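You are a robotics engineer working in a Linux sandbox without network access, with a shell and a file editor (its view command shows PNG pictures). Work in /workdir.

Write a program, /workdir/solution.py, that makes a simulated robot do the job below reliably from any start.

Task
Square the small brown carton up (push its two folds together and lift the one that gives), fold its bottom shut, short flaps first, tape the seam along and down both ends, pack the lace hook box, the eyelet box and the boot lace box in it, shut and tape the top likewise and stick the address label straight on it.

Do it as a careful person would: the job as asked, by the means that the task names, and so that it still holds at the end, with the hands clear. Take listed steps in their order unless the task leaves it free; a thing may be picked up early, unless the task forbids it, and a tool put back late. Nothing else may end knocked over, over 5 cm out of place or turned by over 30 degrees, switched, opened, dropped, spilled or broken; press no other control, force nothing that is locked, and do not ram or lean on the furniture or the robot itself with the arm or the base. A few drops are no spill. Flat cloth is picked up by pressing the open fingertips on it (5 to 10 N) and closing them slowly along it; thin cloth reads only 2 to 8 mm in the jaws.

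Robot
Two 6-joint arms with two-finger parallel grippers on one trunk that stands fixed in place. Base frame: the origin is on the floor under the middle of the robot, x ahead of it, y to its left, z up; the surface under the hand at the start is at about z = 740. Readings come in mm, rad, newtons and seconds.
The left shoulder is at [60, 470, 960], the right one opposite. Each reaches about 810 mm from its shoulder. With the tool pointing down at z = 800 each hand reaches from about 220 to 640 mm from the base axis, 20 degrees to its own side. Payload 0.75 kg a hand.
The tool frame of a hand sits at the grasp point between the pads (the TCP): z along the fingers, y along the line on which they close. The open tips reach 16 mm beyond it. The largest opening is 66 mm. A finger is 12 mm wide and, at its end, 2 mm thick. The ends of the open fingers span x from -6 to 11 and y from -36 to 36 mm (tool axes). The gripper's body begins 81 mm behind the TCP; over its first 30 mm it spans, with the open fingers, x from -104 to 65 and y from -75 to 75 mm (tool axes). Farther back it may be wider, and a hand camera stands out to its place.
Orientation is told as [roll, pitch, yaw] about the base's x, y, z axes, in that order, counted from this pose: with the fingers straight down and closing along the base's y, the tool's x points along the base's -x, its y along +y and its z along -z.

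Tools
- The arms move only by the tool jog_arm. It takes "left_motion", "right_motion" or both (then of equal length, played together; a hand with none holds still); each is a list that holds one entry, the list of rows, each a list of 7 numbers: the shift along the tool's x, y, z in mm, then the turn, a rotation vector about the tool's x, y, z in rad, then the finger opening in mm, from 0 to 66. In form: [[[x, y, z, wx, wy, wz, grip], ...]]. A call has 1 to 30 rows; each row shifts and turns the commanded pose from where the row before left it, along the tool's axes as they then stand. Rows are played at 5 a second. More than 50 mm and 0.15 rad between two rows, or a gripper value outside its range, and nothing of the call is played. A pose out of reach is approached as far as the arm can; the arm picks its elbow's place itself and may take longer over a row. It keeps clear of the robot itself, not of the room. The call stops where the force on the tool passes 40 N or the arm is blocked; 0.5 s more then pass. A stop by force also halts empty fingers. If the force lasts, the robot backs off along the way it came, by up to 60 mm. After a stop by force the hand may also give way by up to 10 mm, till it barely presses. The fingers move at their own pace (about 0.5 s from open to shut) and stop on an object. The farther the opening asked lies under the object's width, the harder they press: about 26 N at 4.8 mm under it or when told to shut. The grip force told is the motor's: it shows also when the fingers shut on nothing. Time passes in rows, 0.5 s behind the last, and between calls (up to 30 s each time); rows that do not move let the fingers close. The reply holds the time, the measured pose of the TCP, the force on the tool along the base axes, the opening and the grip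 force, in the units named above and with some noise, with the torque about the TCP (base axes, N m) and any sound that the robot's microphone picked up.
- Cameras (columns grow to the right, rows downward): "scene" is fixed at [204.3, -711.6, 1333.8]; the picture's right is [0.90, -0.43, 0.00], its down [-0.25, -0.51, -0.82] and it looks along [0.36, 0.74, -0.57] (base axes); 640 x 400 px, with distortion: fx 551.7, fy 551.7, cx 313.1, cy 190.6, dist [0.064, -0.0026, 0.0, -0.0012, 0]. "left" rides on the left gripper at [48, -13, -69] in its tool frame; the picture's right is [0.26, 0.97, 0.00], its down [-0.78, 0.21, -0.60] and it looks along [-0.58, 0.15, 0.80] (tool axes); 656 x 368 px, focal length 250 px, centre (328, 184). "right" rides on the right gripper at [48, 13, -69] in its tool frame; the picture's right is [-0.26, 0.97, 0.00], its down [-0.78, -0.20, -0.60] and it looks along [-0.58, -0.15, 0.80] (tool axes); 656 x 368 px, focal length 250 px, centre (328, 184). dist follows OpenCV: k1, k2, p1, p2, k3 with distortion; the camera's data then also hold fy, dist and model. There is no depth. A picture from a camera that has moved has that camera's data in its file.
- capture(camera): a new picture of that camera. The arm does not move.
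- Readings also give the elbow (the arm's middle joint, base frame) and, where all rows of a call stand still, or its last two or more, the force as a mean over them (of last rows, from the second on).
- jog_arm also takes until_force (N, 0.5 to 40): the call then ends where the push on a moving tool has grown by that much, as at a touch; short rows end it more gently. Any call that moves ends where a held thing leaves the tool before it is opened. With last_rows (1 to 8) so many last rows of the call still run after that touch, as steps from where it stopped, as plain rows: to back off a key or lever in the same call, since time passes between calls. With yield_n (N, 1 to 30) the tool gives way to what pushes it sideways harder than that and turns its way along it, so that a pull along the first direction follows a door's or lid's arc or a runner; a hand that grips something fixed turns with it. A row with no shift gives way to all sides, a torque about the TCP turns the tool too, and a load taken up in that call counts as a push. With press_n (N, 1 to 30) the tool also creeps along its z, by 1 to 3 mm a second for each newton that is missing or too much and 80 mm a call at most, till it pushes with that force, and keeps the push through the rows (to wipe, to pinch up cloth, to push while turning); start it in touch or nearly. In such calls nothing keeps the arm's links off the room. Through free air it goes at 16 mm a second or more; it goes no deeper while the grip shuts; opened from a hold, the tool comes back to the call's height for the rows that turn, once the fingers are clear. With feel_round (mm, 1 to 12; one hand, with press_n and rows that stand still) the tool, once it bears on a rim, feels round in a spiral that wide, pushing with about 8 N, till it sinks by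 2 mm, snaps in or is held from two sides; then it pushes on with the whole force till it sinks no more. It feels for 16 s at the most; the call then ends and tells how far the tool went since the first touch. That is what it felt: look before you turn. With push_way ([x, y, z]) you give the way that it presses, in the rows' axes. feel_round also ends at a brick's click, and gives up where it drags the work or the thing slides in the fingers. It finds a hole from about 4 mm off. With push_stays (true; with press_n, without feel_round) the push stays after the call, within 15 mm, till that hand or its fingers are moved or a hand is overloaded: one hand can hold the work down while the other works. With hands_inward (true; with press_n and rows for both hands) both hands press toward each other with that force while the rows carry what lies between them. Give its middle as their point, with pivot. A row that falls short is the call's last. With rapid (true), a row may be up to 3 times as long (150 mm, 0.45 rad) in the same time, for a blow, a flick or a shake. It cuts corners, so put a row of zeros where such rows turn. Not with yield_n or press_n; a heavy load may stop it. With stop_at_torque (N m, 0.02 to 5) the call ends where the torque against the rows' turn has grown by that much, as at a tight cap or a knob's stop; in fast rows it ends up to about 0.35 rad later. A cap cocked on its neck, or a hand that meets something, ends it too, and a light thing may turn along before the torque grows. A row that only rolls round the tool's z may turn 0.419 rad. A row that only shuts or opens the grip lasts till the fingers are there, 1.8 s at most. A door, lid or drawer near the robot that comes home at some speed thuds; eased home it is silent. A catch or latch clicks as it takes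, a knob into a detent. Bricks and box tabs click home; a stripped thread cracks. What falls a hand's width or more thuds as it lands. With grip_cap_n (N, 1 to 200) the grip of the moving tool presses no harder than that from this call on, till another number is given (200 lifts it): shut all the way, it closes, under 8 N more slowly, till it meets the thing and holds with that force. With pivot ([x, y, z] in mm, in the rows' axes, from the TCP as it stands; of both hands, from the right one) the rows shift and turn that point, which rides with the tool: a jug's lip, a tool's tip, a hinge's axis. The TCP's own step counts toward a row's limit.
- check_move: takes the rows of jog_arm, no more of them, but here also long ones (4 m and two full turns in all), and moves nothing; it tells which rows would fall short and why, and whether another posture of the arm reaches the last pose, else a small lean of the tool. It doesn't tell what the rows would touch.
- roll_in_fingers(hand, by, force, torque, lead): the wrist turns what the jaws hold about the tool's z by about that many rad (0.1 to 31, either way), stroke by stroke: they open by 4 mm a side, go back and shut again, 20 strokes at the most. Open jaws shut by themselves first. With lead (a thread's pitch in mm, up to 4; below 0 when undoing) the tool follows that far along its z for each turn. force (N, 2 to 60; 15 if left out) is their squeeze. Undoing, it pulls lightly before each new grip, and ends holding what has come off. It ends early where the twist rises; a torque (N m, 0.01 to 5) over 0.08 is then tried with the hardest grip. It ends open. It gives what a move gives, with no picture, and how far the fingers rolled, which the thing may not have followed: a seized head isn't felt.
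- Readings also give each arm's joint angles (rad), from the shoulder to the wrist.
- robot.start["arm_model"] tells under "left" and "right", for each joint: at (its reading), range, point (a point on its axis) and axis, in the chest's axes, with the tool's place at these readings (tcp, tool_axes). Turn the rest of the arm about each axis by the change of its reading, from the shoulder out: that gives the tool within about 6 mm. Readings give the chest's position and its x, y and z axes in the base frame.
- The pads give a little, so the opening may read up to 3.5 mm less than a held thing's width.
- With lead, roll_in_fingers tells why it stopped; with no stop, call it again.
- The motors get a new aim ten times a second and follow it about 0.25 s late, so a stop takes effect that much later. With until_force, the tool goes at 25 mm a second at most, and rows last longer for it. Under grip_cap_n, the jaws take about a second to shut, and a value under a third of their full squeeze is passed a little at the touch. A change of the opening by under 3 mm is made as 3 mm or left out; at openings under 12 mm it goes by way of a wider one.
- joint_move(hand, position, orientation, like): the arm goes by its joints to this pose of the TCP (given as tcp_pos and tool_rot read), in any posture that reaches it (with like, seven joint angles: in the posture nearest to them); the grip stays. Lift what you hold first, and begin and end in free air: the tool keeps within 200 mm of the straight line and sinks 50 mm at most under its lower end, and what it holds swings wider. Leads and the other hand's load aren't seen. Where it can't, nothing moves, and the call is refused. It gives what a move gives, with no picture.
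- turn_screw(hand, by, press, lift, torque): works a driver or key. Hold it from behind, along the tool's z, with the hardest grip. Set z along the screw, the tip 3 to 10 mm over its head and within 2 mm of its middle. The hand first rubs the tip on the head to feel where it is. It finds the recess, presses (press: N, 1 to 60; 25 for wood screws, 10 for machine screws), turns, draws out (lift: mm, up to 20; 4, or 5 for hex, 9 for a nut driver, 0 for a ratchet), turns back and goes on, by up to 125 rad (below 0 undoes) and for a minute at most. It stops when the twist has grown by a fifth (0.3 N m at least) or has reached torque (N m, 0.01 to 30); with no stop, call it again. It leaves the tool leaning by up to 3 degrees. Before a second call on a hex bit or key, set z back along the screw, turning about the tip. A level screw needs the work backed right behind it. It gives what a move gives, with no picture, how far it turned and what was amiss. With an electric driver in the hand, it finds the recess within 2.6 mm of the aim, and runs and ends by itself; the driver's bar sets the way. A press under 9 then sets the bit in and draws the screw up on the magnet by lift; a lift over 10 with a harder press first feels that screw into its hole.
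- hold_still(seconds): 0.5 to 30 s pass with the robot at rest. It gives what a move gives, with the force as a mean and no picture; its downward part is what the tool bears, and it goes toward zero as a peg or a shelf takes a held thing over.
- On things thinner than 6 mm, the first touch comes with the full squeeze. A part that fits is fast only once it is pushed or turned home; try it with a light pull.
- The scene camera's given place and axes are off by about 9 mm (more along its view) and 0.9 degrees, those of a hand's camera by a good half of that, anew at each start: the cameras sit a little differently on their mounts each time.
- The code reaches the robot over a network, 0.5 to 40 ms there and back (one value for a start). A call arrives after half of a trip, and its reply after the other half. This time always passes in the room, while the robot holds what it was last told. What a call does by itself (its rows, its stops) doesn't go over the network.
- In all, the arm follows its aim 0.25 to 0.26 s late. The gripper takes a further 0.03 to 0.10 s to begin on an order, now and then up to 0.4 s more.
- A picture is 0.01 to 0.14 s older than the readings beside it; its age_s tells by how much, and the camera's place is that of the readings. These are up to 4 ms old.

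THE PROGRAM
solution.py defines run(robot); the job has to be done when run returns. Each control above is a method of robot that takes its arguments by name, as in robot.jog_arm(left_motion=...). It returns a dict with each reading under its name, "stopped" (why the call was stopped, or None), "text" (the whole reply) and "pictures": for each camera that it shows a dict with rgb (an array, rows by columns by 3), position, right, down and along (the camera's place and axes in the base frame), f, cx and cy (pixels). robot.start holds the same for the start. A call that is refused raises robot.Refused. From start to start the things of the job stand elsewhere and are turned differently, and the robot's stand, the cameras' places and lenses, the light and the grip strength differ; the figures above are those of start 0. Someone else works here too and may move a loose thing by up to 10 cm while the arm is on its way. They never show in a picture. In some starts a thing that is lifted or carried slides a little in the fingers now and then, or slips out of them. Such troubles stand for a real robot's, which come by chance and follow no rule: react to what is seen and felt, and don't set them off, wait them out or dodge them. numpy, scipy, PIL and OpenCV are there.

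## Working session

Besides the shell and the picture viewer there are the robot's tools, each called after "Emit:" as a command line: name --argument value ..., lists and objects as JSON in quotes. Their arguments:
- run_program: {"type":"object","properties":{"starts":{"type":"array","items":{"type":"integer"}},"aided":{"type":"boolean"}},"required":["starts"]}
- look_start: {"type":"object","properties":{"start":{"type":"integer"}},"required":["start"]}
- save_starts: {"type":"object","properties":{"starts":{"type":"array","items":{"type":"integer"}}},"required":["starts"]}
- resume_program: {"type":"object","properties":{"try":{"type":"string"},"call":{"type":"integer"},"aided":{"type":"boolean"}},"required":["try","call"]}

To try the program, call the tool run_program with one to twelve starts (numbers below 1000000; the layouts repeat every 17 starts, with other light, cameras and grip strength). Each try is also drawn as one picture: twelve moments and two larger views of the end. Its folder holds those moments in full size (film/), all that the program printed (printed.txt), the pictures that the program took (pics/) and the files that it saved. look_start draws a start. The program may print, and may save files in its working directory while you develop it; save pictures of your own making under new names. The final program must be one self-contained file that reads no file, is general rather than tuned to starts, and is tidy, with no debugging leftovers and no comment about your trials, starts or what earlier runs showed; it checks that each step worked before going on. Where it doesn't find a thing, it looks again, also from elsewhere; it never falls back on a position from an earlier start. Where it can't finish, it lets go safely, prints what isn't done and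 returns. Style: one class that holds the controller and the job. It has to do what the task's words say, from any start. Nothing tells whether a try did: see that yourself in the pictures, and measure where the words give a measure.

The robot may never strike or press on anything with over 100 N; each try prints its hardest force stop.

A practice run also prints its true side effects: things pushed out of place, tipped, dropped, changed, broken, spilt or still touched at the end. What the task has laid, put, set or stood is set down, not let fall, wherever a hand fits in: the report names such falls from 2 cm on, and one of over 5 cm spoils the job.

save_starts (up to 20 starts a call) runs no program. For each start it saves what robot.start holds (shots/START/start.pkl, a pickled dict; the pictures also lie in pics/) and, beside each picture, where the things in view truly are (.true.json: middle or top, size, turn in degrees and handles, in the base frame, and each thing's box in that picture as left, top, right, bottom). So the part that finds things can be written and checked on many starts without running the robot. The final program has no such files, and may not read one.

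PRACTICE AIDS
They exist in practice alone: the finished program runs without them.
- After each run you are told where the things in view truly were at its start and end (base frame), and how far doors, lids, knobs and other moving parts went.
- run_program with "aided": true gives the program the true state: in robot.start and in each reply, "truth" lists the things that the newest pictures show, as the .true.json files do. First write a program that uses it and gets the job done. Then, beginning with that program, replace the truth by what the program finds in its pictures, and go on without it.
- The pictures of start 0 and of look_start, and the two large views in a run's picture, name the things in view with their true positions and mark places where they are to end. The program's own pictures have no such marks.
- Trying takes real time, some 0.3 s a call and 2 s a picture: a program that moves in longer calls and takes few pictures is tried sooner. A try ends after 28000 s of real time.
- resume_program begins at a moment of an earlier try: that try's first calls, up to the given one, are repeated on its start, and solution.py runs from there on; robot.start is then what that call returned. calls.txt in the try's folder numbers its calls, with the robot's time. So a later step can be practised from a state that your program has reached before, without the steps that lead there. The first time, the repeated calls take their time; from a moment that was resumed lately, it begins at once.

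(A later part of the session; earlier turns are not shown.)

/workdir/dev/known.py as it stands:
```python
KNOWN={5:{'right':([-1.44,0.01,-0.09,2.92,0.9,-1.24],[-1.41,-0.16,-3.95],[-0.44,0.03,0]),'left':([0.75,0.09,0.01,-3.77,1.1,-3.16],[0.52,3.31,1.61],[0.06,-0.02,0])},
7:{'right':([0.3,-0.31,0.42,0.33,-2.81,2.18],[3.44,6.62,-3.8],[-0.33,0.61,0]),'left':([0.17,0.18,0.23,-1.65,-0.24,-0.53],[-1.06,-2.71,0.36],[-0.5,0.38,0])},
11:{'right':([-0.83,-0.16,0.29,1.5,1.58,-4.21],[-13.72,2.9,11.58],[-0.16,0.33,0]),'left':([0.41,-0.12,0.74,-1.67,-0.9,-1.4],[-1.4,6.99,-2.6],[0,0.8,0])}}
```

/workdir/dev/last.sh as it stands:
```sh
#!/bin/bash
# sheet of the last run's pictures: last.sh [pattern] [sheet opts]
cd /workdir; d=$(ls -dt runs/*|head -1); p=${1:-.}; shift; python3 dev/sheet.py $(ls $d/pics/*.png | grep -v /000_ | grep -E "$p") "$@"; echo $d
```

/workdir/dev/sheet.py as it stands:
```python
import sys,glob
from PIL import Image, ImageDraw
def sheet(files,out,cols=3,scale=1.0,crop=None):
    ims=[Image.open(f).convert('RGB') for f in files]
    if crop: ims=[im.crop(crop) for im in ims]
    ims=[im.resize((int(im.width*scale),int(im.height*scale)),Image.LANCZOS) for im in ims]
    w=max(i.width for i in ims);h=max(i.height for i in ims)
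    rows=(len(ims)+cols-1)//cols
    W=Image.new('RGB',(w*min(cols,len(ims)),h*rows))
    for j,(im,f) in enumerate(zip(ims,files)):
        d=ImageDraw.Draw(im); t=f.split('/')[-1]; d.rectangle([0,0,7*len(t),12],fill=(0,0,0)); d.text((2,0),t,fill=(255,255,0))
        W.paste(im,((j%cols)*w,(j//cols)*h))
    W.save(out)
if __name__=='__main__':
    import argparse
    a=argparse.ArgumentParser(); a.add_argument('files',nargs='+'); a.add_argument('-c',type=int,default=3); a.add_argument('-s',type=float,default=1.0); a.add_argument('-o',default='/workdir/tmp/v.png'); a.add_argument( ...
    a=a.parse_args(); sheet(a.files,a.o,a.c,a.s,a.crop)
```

Emit:
run_program --starts '[5]' --aided true

```text
start 5: the program ran to its end; ended at 47 s after 37 calls; force stops 6, the hardest at 44 N; side effects: tape gun was pushed out of place; staff tee is still touched; picture: runs/007_start5/film.png
truly, at the start (base frame, mm): small brown carton middle [405.0, -157.0, 742.0], turned -93.0 degrees; lace hook box middle [316.0, 203.0, 766.0], turned -86.0 degrees; small brown carton inside top [361.0, -155.0, 813.0], turned -93.0 degrees; eyelet box middle [321.0, 117.0, 765.0], turned -86.0 degrees; boot lace box middle [327.0, 33.0, 764.0], turned -86.0 degrees; address label middle [461.0, 171.0, 815.0], turned -101.0 degrees; small brown carton back wall middle [398.0, -297.0, 751.0], turned to 178.0 degrees (shut 90.0, open 0.0); small brown carton left wall middle [407.0, -127.0, 748.0], turned to 2.0 degrees (shut 90.0, open 0.0); small brown carton left bottom flap middle [325.0, -122.0, 748.0], turned to 0.0 degrees (shut 90.0, open 0.0); small brown carton front bottom flap middle [319.0, -152.0, 742.0], turned to 0.0 degrees (shut 90.0, open 0.0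); small brown carton back bottom flap middle [312.0, -292.0, 751.0], turned to 0.0 degrees (shut 90.0, open 0.0); small brown carton right wall middle [396.0, -327.0, 744.0], turned to 2.0 degrees (shut 90.0, open 0.0); small brown carton right bottom flap middle [314.0, -322.0, 744.0], turned to -0.0 degrees (shut 90.0, open 0.0); small brown carton left top flap middle [489.0, -131.0, 748.0], turned to 0.0 degrees (shut 90.0, open 0.0); small brown carton front top flap middle [492.0, -162.0, 742.0], turned to 0.0 degrees (shut 90.0, open 0.0); small brown carton back top flap middle [484.0, -301.0, 751.0], turned to 0.0 degrees (shut 90.0, open 0.0)
truly, at the end (base frame, mm): small brown carton middle [408.0, -166.0, 742.0], turned -93.0 degrees; lace hook box middle [316.0, 203.0, 766.0], turned -86.0 degrees; small brown carton inside top [364.0, -163.0, 813.0], turned -93.0 degrees; eyelet box middle [321.0, 117.0, 765.0], turned -86.0 degrees; boot lace box middle [327.0, 33.0, 764.0], turned -86.0 degrees; address label middle [461.0, 171.0, 815.0], turned -101.0 degrees; red tape gun middle [505.0, -680.0, 769.0], turned 64.0 degrees; label feeder middle [486.0, 167.0, 777.0], turned -101.0 degrees; goods board middle [321.0, 119.0, 744.0], turned -86.0 degrees; small brown carton left wall middle [410.0, -135.0, 748.0], turned to 2.0 degrees (shut 90.0, open 0.0); small brown carton left bottom flap middle [328.0, -130.0, 748.0], turned to 0.0 degrees (shut 90.0, open 0.0); small brown carton left top flap middle [492.0, -140.0, 748.0], turned to 0.0 degrees (shut 90.0, open 0.0); small brown carton front bottom flap middle [322.0, -160.0, 742.0], turned to 0.0 degrees (shut 90.0, open 0.0); small brown carton front top flap middle [495.0, -171.0, 742.0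], turned to 0.1 degrees (shut 90.0, open 0.0); polishing cloth middle [671.0, 188.0, 761.0], its own corners [[624.0, 144.0, 745.0], [671.0, 98.0, 745.0], [729.0, 233.0, 745.0], [609.0, 202.0, 752.0]], 22% lying open; rag tray middle [673.0, 165.0, 757.0], turned -90.0 degrees
truly, parts that move: small brown carton back wall turns from 90 (shut) to 0 (open) degrees: 178 at the start, 178 to 178 on the way, 178 at the end; small brown carton left wall turns from 90 (shut) to 0 (open) degrees: 2 at the start, 2 to 2 on the way, 2 at the end; small brown carton left bottom flap turns from 90 (shut) to 0 (open) degrees: 0 at the start, 0 to 0 on the way, 0 at the end; small brown carton front bottom flap turns from 90 (shut) to 0 (open) degrees: 0 at the start, 0 to 0 on the way, 0 at the end; small brown carton back bottom flap turns from 90 (shut) to 0 (open) degrees: 0 at the start, 0 to 0.1 on the way, 0.1 at the end; small brown carton right wall turns from 90 (shut) to 0 (open) degrees: 2 at the start, 2 to 2 on the way, 2 at the end; small brown carton right bottom flap turns from 90 (shut) to 0 (open) degrees: -0 at the start, -0 to -0 on the way, -0 at the end; small brown carton left top flap turns from 90 (shut) to 0 (open) degrees: 0 at the start, 0 to 0 on the way, 0 at the end
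 (row 3: joint 2 at its end (1 is at the shoulder); short by 41.0 mm and 0.0 rad)', 'stops so far: 5, the hardest at 44 N', 'stopped in row 4 (right hand): the force on the tool passed its limit at 44 N (the readings are from after the stop); the commanded pose is now the measured one']
STOPPED stopped in row 4 (right hand): the force on the tool passed its limit at 44 N (the readings are from after the stop); the commanded pose is now the measured one
 n29 t36.5 r at [ 399.2 -740.3  771.8] e [  -8.7 -572.7  -44.5] [-1.3 -4.3  4.7] dq [-1301   527  -969 -1001   952  -234] F [  7.9 -14.8   1.9] w 49.9
    {'back wall': 178.0, 'left wall': 2.0, 'left b': 0.0, 'front b': 0.0, 'back b': 0.1, 'right wall': 2.0, 'right b': -0.0, 'left t': 0.0, 'front t': 0.1, 'back t': 0.1, 'right t': 0.1}
    carton [408.0, -166.0, 742.0] -93.0 0
  !! 31 ['right hand out of reach, approached as far as the arm can: row 9 (row 9: joint 2 at its end (1 is at the shoulder); short by 8.0 mm and 0.0 rad)', 'stops so far: 5, the hardest at 44 N']
    {'back wall': 178.0, 'left wall': 2.0, 'left b': 0.0, 'front b': 0.0, 'back b': 0.1, 'right wall': 2.0, 'right b': -0.0, 'left t': 0.0, 'front t': 0.1, 'back t': 0.1, 'right t': 0.1}
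    carton [408.0, -166.0, 742.0] -93.0 0
  !! 33 ['right hand out of reach, approached as far as the arm can: row 1 (row 1: joint 2 at its end (1 is at the shoulder); short by 38.0 mm and 0.017 rad)', 'stops so far: 5, the hardest at 44 N']
  !! 34 ['stops so far: 5, the hardest at 44 N']
 n34 t45.7 r at [ 398.6 -683.3  759. ] e [ -10.  -529.3  -26.2] [-4.9 -3.5  2.2] dq [-1263   272  -576 -1053   700  -174] F [-9.7 -0.9 36.3] w 50.0
    {'back wall': 178.0, 'left wall': 2.0, 'left b': 0.0, 'front b': 0.0, 'back b': 0.1, 'right wall': 2.0, 'right b': -0.0, 'left t': 0.0, 'front t': 0.1, 'back t': 0.1, 'right t': 0.1}
    carton [408.0, -166.0, 742.0] -93.0 0
  !! 36 ['stops so far: 6, the hardest at 44 N', 'stopped in row 2 (right hand): the force on the tool passed its limit at 40 N (the readings are from after the stop); the commanded pose is now the measured one']
STOPPED stopped in row 2 (right hand): the force on the tool passed its limit at 40 N (the readings are from after the stop); the commanded pose is now the measured one
    {'back wall': 178.0, 'left wall': 2.0, 'left b': 0.0, 'front b': 0.0, 'back b': 0.1, 'right wall': 2.0, 'right b': -0.0, 'left t': 0.0, 'front t': 0.1, 'back t': 0.1, 'right t': 0.1}
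    carton [408.0, -166.0, 742.0] -93.0 0
```

```bash
cd /workdir; dev/last.sh . -c 5 -s 0.55; sed -i "s/print('   ',{k.replace.*/print('    W',s.T.get('left wall',{}).get('now'),{k.replace(' flap','').replace(' bottom','B').replace(' top','T'):round(v['now']) for k,v in s.T.items() if 'flap' in k and abs(v['now'])>1},*(s.T['small brown carton'][k] for k in ('centre','yaw','tilt')))/" dev/ctl.py
```

```text
runs/007_start5
```

View /workdir/tmp/v.png

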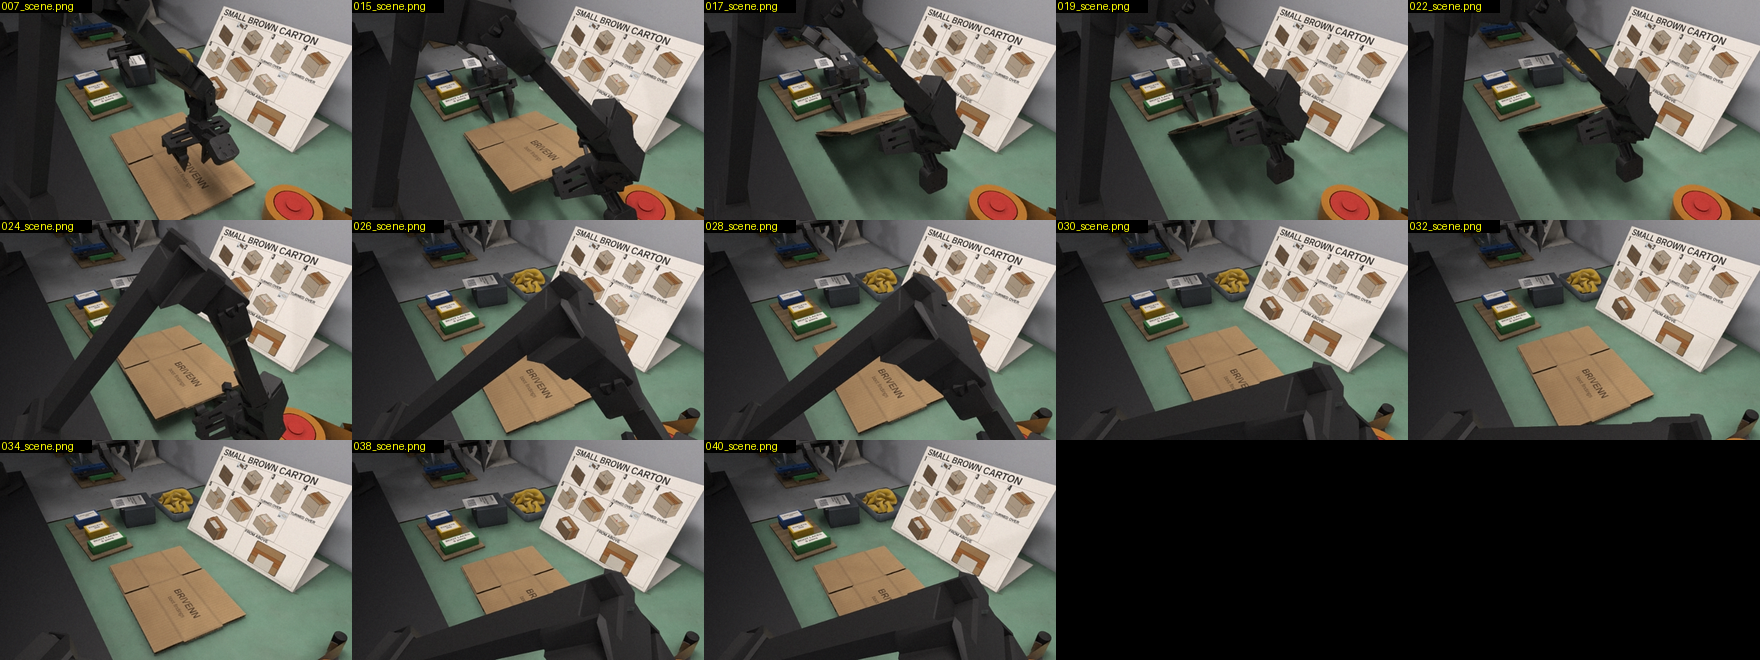

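```bash
cd /workdir; d=$(ls -dt runs/*|head -1); head -18 $d/printed.txt | grep -v "back wall" | cut -c1-200; python3 dev/sheet.py runs/006_start5/pics/0{21,27}_scene.png $d/pics/015_scene.png --crop 160 130 560 400 -s 1.6
```

```text
 n3 t6.8 r at [ 399.  -306.8  767.2] e [ 1.9 -0.   6.2] [ 0.2 -0.7  0.2] dq [ -2 -18   3  -2   3  -3] F [-2.1 -1.4 14.1] w 50.4
 n4 t8.5 r at [ 397.  -355.1  767.4] e [2.7 6.6 6.4] [ 0.9 -1.4  0.2] dq [ 11 -20   3  13 -11  -3] F [9.  5.7 1.5] w 50.0
    carton [400.0, -201.0, 742.0] -91.0 0
 n10 t14.0 l at [407.3 -80.2 760.6] e [ 0.9 -1.8  8.7] [-0.5 -0.2 -0.1] dq [  0 -14   1   1   4   1] F [-12.9  18.2  12.8] w 50.3
 n10 t14.0 r at [ 387.8 -463.   756. ] e [1.6 1.1 0. ] [ 0.  -0.  -0.2] dq [ 4  2 -4  1  0  6] F [-8.2 -0.8  5.9] w 50.0
  !! 11 ['stops so far: 1, the hardest at 40 N', 'stopped in row 5 (left hand): the force on the tool passed its limit at 40 N (the readings are from after the stop); the commanded pose is now the mea
STOPPED stopped in row 5 (left hand): the force on the tool passed its limit at 40 N (the readings are from after the stop); the commanded pose is now the measured one
  !! 12 ['stops so far: 1, the hardest at 40 N']
 n12 t18.1 l at [414.9 -82.4 760.5] e [9.2 9.1 8.7] [ 0.  -0.   0.3] dq [-22 -25  20  -2  13  -8] F [ 5.7 -1.4  2.7] w 50.1
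 n12 t18.1 r at [ 395.2 -440.6  837.6] e [  6.4 -26.9  -0.8] [-1.4 -0.8 -0.8] dq [-65  12 -33 -47  12 -11] F [ -3.  -12.2  -2.8] w 50.0
    carton [405.0, -195.0, 768.0] -93.0 15
  !! 14 ['stops so far: 1, the hardest at 40 N']
 n14 t21.0 l at [414.5 -82.5 761.1] e [8.7 8.9 9.2] [ 0.1 -0.4 -0. ] dq [-21 -28  23  -4  12 -15] F [ 5.1 -3.2  1. ] w 50.0
 n14 t21.0 r at [ 394.5 -334.7  880.8] e [  0.7 -16.2  -2.5] [-0.5  0.9 -0.4] dq [-46   8  -9 -40  23   8] F [ 8.3 -1.9 -5.8] w 50.0
    carton [405.0, -181.0, 800.0] -93.0 36
```

View /workdir/tmp/v.png

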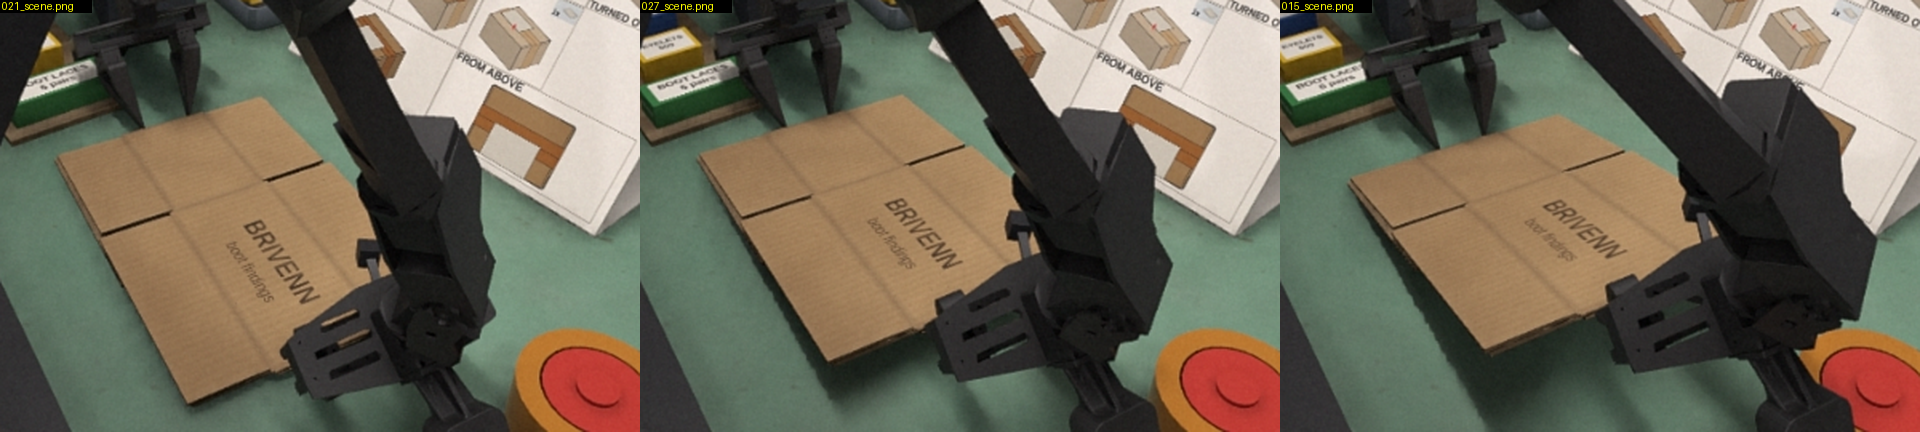

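```bash
cd /workdir; ls dev; cat dev/ctl.py; cat dev/mk.sh dev/last.sh
```

```text
an1.py
an2.py
an3.py
an4.py
base0.py
base1.py
cal.py
cal2.py
ctl.py
e1.py
e2.py
kin.py
kin_inc.py
known.py
last.sh
mk.sh
sheet.py
import time,pickle,cv2
np.set_printoptions(precision=1,suppress=True,linewidth=200)
BAND=np.array([.0025,.014,.008,.006,.005,.006]); SAG=np.array([0,.009,-.001,0,.003,0])
def rv(R): return Rot.from_matrix(R).as_rotvec()
def rot(w): return Rot.from_rotvec(w).as_matrix()
def unit(v): v=np.asarray(v,float); return v/np.linalg.norm(v)
def tool(z,y=None,x=None):
    z=unit(z)
    if y is None: y=np.cross(z,x)
    y=unit(y-np.dot(y,z)*z); return np.c_[np.cross(y,z),y,z]
Z=np.array([0,0,1.])
class C:
    def __init__(s,robot,start=None,state=None):
        s.r=robot; s.last=robot.start; s.n=0; s.pics=[]; s.T={}; s.truth(robot.start)
        if state: s.__dict__.update(pickle.load(open(state,'rb'))); return
        s.off={h:np.radians(KNOWN[start][h][0]) for h in SG}; s.K=KNOWN[start]
        s.cmd={h:s.read(h) for h in SG}; s.goal={h:s.q(h) for h in SG}
        s.lag={h:np.zeros(6) for h in SG}; s.bias={h:np.zeros(6) for h in SG}; s.grip={h:66. for h in SG}
    def save(s,name):
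        pickle.dump({k:v for k,v in s.__dict__.items() if k not in('r','last','pics')},open(name+'.pkl','wb')); print('SAVED',name,'call',s.n)
    def truth(s,r):
        for t in r.get('truth',[]): s.T[t['name'].replace('small brown carton ','')]=t
    def call(s,name,**k):
        r=getattr(s.r,name)(**k); s.n+=1; s.truth(r)
        if 'time' in r:
            s.last=r
            ex=[x for x in r['text'].split('\n') if not x.startswith(('left_','right_','chest','time','right joints','left joints'))]
            if ex: print('  !!',s.n,ex)
        return r
    def read(s,h): return np.array(s.last[h+'_tcp_pos']),rpy2R(s.last[h+'_tool_rot'])
    def qread(s,h):
        q=q6(s.last[h+'_joint angles']); p,R=fk(h,q); pm,Rm=s.read(h); J=jac(h,q); w=np.r_[[1/.15]*3,[1/.0005]*3]
        return q+np.linalg.lstsq(np.vstack([J*w[:,None],np.eye(6)/.002]),np.r_[np.r_[pm-p,rv(Rm@R.T)]*w,np.zeros(6)],rcond=None)[0]
    def q(s,h): return s.qread(h)+s.off[h]
    def pose(s,h): return fk(h,s.q(h))
    def aim(s,h): return fk(h,s.goal[h])
    def line(s,a,b,n):
        w=rv(b[1]@a[1].T); return [(a[0]+(np.asarray(b[0])-a[0])*i/n,rot(w*i/n)@a[1]) for i in range(1,n+1)]
    def solve(s,h,poses,q=None):
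        q=s.goal[h] if q is None else q; out=[]
        for p,R in poses:
            n=ik(h,p,R,q)
            if n is None: raise RuntimeError(f'unreachable {h} {p} {R}')
            if np.abs(n-q).max()>0.8: raise RuntimeError(f'jump {h} {p} {q} {n}')
            out.append(n); q=n
        return out
    def playq(s,Q,grip=None,**k):
        if grip: s.grip.update(grip)
        P={h:[s.cmd[h]] for h in Q}
        for h in Q:
            for q in Q[h]:
                s.lag[h]=np.clip(s.lag[h]+(q-s.goal[h])/0.004,-1,1); s.goal[h]=q
                P[h].append(fk(h,q-s.off[h]+s.lag[h]*BAND-SAG+s.bias[h]))
        rows={h:[] for h in Q}
        for i in range(1,len(next(iter(P.values())))):
            n=int(max(max(np.linalg.norm(P[h][i][0]-P[h][i-1][0])/48,np.linalg.norm(rv(P[h][i][1]@P[h][i-1][1].T))/.145) for h in Q))+1
            for h in Q:
                for p,R in s.line(P[h][i-1],P[h][i],n):
                    p0,Ra=s.cmd[h]; rows[h].append([*map(float,Ra.T@(p-p0)),*map(float,rv(Ra.T@R)),float(s.grip[h])]); s.cmd[h]=(p,R)
        for i in range(0,len(rows[h]),30):
            r=s.call('jog_arm',**{h+'_motion':[rows[h][i:i+30]] for h in rows},**k)
            if r['stopped']: print('STOPPED',r['stopped']); break
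        return r
    def play(s,P,**k): return s.playq({h:s.solve(h,P[h]) for h in P},**k)
    def move(s,step=25,turn=0.12,grip=None,**T):
        n=int(max(max(np.linalg.norm(np.asarray(p)-s.aim(h)[0])/step,np.linalg.norm(rv(R@s.aim(h)[1].T))/turn) for h,(p,R) in T.items()))+1
        return s.play({h:s.line(s.aim(h),T[h],n) for h in T},grip=grip)
    def swing(s,grip=None,near=None,**T):
        q={h:ik(h,*T[h],s.goal[h] if near is None else near) for h in T}
        for h in q:
            if q[h] is None: raise RuntimeError(f'unreachable {h} {T[h]}')
        n=int(max(np.abs((q[h]-s.goal[h])/[.07,.07,.07,.12,.12,.14]).max() for h in T))+1
        return s.playq({h:[s.goal[h]+(q[h]-s.goal[h])*i/n for i in range(1,n+1)] for h in T},grip=grip)
    def fingers(s,rows=4,k={},**g): return s.playq({h:[s.goal[h]]*rows for h in g},grip=g,**k)
    def settle(s,*hs,n=2,tol=1.5):
        for _ in range(n):
            todo=[h for h in hs if np.linalg.norm(s.pose(h)[0]-s.aim(h)[0])>tol or np.linalg.norm(rv(s.pose(h)[1]@s.aim(h)[1].T))>0.015]
            if not todo: break
            for h in todo:
                e=s.goal[h]-s.q(h); big=np.abs(e)>0.0015; s.bias[h]=s.bias[h]+e*big*0.8; s.lag[h]=np.where(big&(e*s.lag[h]<0.9*np.abs(e)),s.lag[h]+(np.sign(e)-s.lag[h])*0.7,s.lag[h])
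            s.playq({h:[s.goal[h]] for h in todo})
    def err(s,h,tag=''):
        p,R=s.pose(h); a,A=s.aim(h)
        print(f'{tag} n{s.n} t{s.last["time"]} {h[0]} at',p,'e',p-a,np.degrees(rv(R@A.T)),'dq',np.round((s.q(h)-s.goal[h])*1000).astype(int),'F',np.array(s.last[h+'_force']),'w',s.last[h+'_width'])
    def cap(s,*cams):
        for c in cams:
            r=s.call('capture',camera=c); pic=r['pictures'][c]
            if c in SG:
                p,R=s.read(c); off,dc,dr=s.K[c]; cc=R.T@(pic['position']-p); Rc=R.T@np.c_[pic['right'],pic['down'],pic['along']]; p,R=s.pose(c)
                cam=(p+R@(cc+dc),R@rot(np.radians(dr))@Rc,pic['f'])
            else: cam=(pic['position'],np.c_[pic['right'],pic['down'],pic['along']],pic['f'])
            s.pics.append(dict(n=s.n,name=c,rgb=pic['rgb'],cam=cam,pose={h:s.pose(h) for h in SG},T=dict(s.T)))
    def angles(s):
        print('    W',s.T.get('left wall',{}).get('now'),{k.replace(' flap','').replace(' bottom','B').replace(' top','T'):round(v['now']) for k,v in s.T.items() if 'flap' in k and abs(v['now'])>1},*(s.T['small brown carton'][k] for k in ('centre','yaw','tilt')))
    def dump(s): pickle.dump(s.pics,open('pics.pkl','wb'))
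def run(robot):
    box=[]
    try: job(robot,box)
    except RuntimeError as e: print('ERR',e)
    finally:
        if box: box[0].dump()
#!/bin/bash
cd /workdir; cat dev/kin_inc.py dev/known.py dev/ctl.py "$@" > solution.py; python3 -c "import ast;ast.parse(open('solution.py').read())"
#!/bin/bash
# sheet of the last run's pictures: last.sh [pattern] [sheet opts]
cd /workdir; d=$(ls -dt runs/*|head -1); p=${1:-.}; shift; python3 dev/sheet.py $(ls $d/pics/*.png | grep -v /000_ | grep -E "$p") "$@"; echo $d
```

```bash
cd /workdir; cat dev/kin_inc.py; cat dev/known.py; cat dev/e2.py; ls runs
```

```text
import numpy as np
from scipy.spatial.transform import Rotation as Rot
R0=np.diag([-1.,1,-1])
def rx(a): c,s=np.cos(a),np.sin(a); return np.array([[1,0,0],[0,c,-s],[0,s,c]])
def ry(a): c,s=np.cos(a),np.sin(a); return np.array([[c,0,s],[0,1,0],[-s,0,c]])
def rz(a): c,s=np.cos(a),np.sin(a); return np.array([[c,-s,0],[s,c,0],[0,0,1]])
def rpy2R(r): return rz(r[2])@ry(r[1])@rx(r[0])@R0
def R2rpy(R): return Rot.from_matrix(R@R0).as_euler('xyz')
def deg(r,p,y): return rpy2R(np.radians([r,p,y]))
L1=np.hypot(300,60); A1=np.arctan2(60,300); L2=300.; L3=200.
LO=np.array([-3.054,-1.815,0.035,-3.054,-1.8326,-3.054]); HI=np.array([3.054,1.2217,3.1067,3.054,2.199,3.054])
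SG={'right':1,'left':-1}
def shoulder(h): return np.array([60,-470.*SG[h],960])
def q6(q7): return np.array([q7[0],q7[1],q7[3],q7[4],q7[5],q7[6]])
def q7(q): return [float(v) for v in (q[0],q[1],0,q[2],q[3],q[4],q[5])]
def chain(h,q):
    s=SG[h]; S=shoulder(h); A=rz(s*q[0]); E=S+A@ry(q[1]+A1)@[0,0,L1]; F=A@ry(q[1]+q[2]); W=E+F@[0,0,L2]
    G=F@rz(s*q[3]); H=G@ry(q[4]); R=H@rz(s*q[5]); P=W+R[:,2]*L3
    axes=np.array([[0,0,s],A[:,1],A[:,1],s*F[:,2],G[:,1],s*H[:,2]]); pts=np.array([S,S,E,W,W,W])
    return P,R,axes,pts
def fk(h,q): return chain(h,q)[:2]
def jac(h,q):
    P,R,a,p=chain(h,q); return np.vstack([np.cross(a,P-p).T,a.T])
def ik(h,p,R,near=None):
    s=SG[h]; d=np.asarray(p,float)-R[:,2]*L3-shoulder(h); r=np.hypot(d[0],d[1]); D=np.hypot(r,d[2])
    c=(D*D-L1*L1-L2*L2)/(2*L1*L2)
    if abs(c)>1: return None
    e=np.arccos(c); a=np.arctan2(d[1],d[0]); up=np.arctan2(r,d[2])-np.arctan2(L2*np.sin(e),L1+L2*np.cos(e))
    q1=up-A1; q2=e+A1; M=(rz(a)@ry(q1+q2)).T@R
    b=np.arccos(np.clip(M[2,2],-1,1)); u=np.arctan2(M[1,2],M[0,2]); v=np.arctan2(M[2,1],-M[2,0])
    wrap=lambda x:(x+np.pi)%(2*np.pi)-np.pi
    sols=[np.array([s*a,q1,q2,s*u,b,s*v]),np.array([s*a,q1,q2,wrap(s*u+np.pi),-b,wrap(s*v+np.pi)])]
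    sols=[q for q in sols if (q>=LO).all() and (q<=HI).all()]
    if not sols: return None
    near=np.array([0,0,0,0,1,0.]) if near is None else near
    return min(sols,key=lambda q:np.abs(q-near)[3:].sum())
KNOWN={5:{'right':([-1.44,0.01,-0.09,2.92,0.9,-1.24],[-1.41,-0.16,-3.95],[-0.44,0.03,0]),'left':([0.75,0.09,0.01,-3.77,1.1,-3.16],[0.52,3.31,1.61],[0.06,-0.02,0])},
7:{'right':([0.3,-0.31,0.42,0.33,-2.81,2.18],[3.44,6.62,-3.8],[-0.33,0.61,0]),'left':([0.17,0.18,0.23,-1.65,-0.24,-0.53],[-1.06,-2.71,0.36],[-0.5,0.38,0])},
11:{'right':([-0.83,-0.16,0.29,1.5,1.58,-4.21],[-13.72,2.9,11.58],[-0.16,0.33,0]),'left':([0.41,-0.12,0.74,-1.67,-0.9,-1.4],[-1.4,6.99,-2.6],[0,0.8,0])}}
def job(robot,box):
    s=C(robot,5); box.append(s)
    c=s.T['small brown carton']; a=np.radians(c['yaw']); u=np.array([np.cos(a),np.sin(a),0]); v=np.cross(Z,u); o=np.array([*c['centre'][:2],740.])
    def P(uu,z,vv=0): return o+u*uu+v*vv+Z*z
    def L(uu,z,t): R=tool(u*np.sin(t)-Z*np.cos(t),x=-u*np.cos(t)-Z*np.sin(t)); return P(uu,z)-R[:,2]*16,R
    def Rr(uu,z,t): R=tool(-u*np.sin(t)-Z*np.cos(t),x=-u*np.cos(t)+Z*np.sin(t)); return P(uu,z)-R[:,2]*16,R
    tl=np.radians(42); tr=np.radians(20)
    s.swing(left=L(-100,120,tl),right=Rr(150,120,0),grip=dict(left=50,right=50))
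    s.move(right=Rr(150,20,0)); s.move(right=Rr(150,5,0),step=5); s.err('right'); s.move(right=Rr(205,5,0),step=10); s.err('right'); s.move(right=Rr(205,50,0))
    s.cap('scene'); s.angles(); o=np.array([*s.T['small brown carton']['centre'][:2],740.])
    s.move(left=L(-112,25,tl),right=Rr(258,30,tr)); s.settle('left','right')
    s.move(left=L(-112,0,tl),right=Rr(258,1,tr),step=6); s.err('left'); s.err('right')
    s.move(left=L(-99,0,tl),right=Rr(234,1,tr),step=5)
    def arc(a,b):
        s.play({'right':[Rr(100+134*np.cos(t),134*np.sin(t),tr+min(t/2,0.6)) for t in np.radians(np.arange(a,b+1,4))]}); s.err('left'); s.err('right'); s.cap('scene'); s.angles()
    arc(4,40); arc(44,88); arc(92,100)
    s.move(left=L(-170,70,tl)); s.move(left=L(-260,220,tl)); s.cap('scene'); s.angles(); s.save('a')
    for th in (120,135,150,165):
        o=np.array([*s.T['small brown carton']['centre'][:2],740.]); now=s.T['left wall']['now']
        s.play({'right':[Rr(100+130*np.cos(t),130*np.sin(t),tr+0.6) for t in np.radians(np.arange(now,th+1,3))]}); s.err('right'); s.cap('scene'); s.angles()
        o=np.array([*s.T['small brown carton']['centre'][:2],740.])
        s.play({'right':[Rr(110+130*np.cos(t),130*np.sin(t),tr+0.6) for t in np.radians(np.arange(th,th-75,-5))]}); s.cap('scene'); s.angles()
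002_start15
003_start15
004_start15
005_start11
005_start5
005_start7
006_start5
007_start5
```

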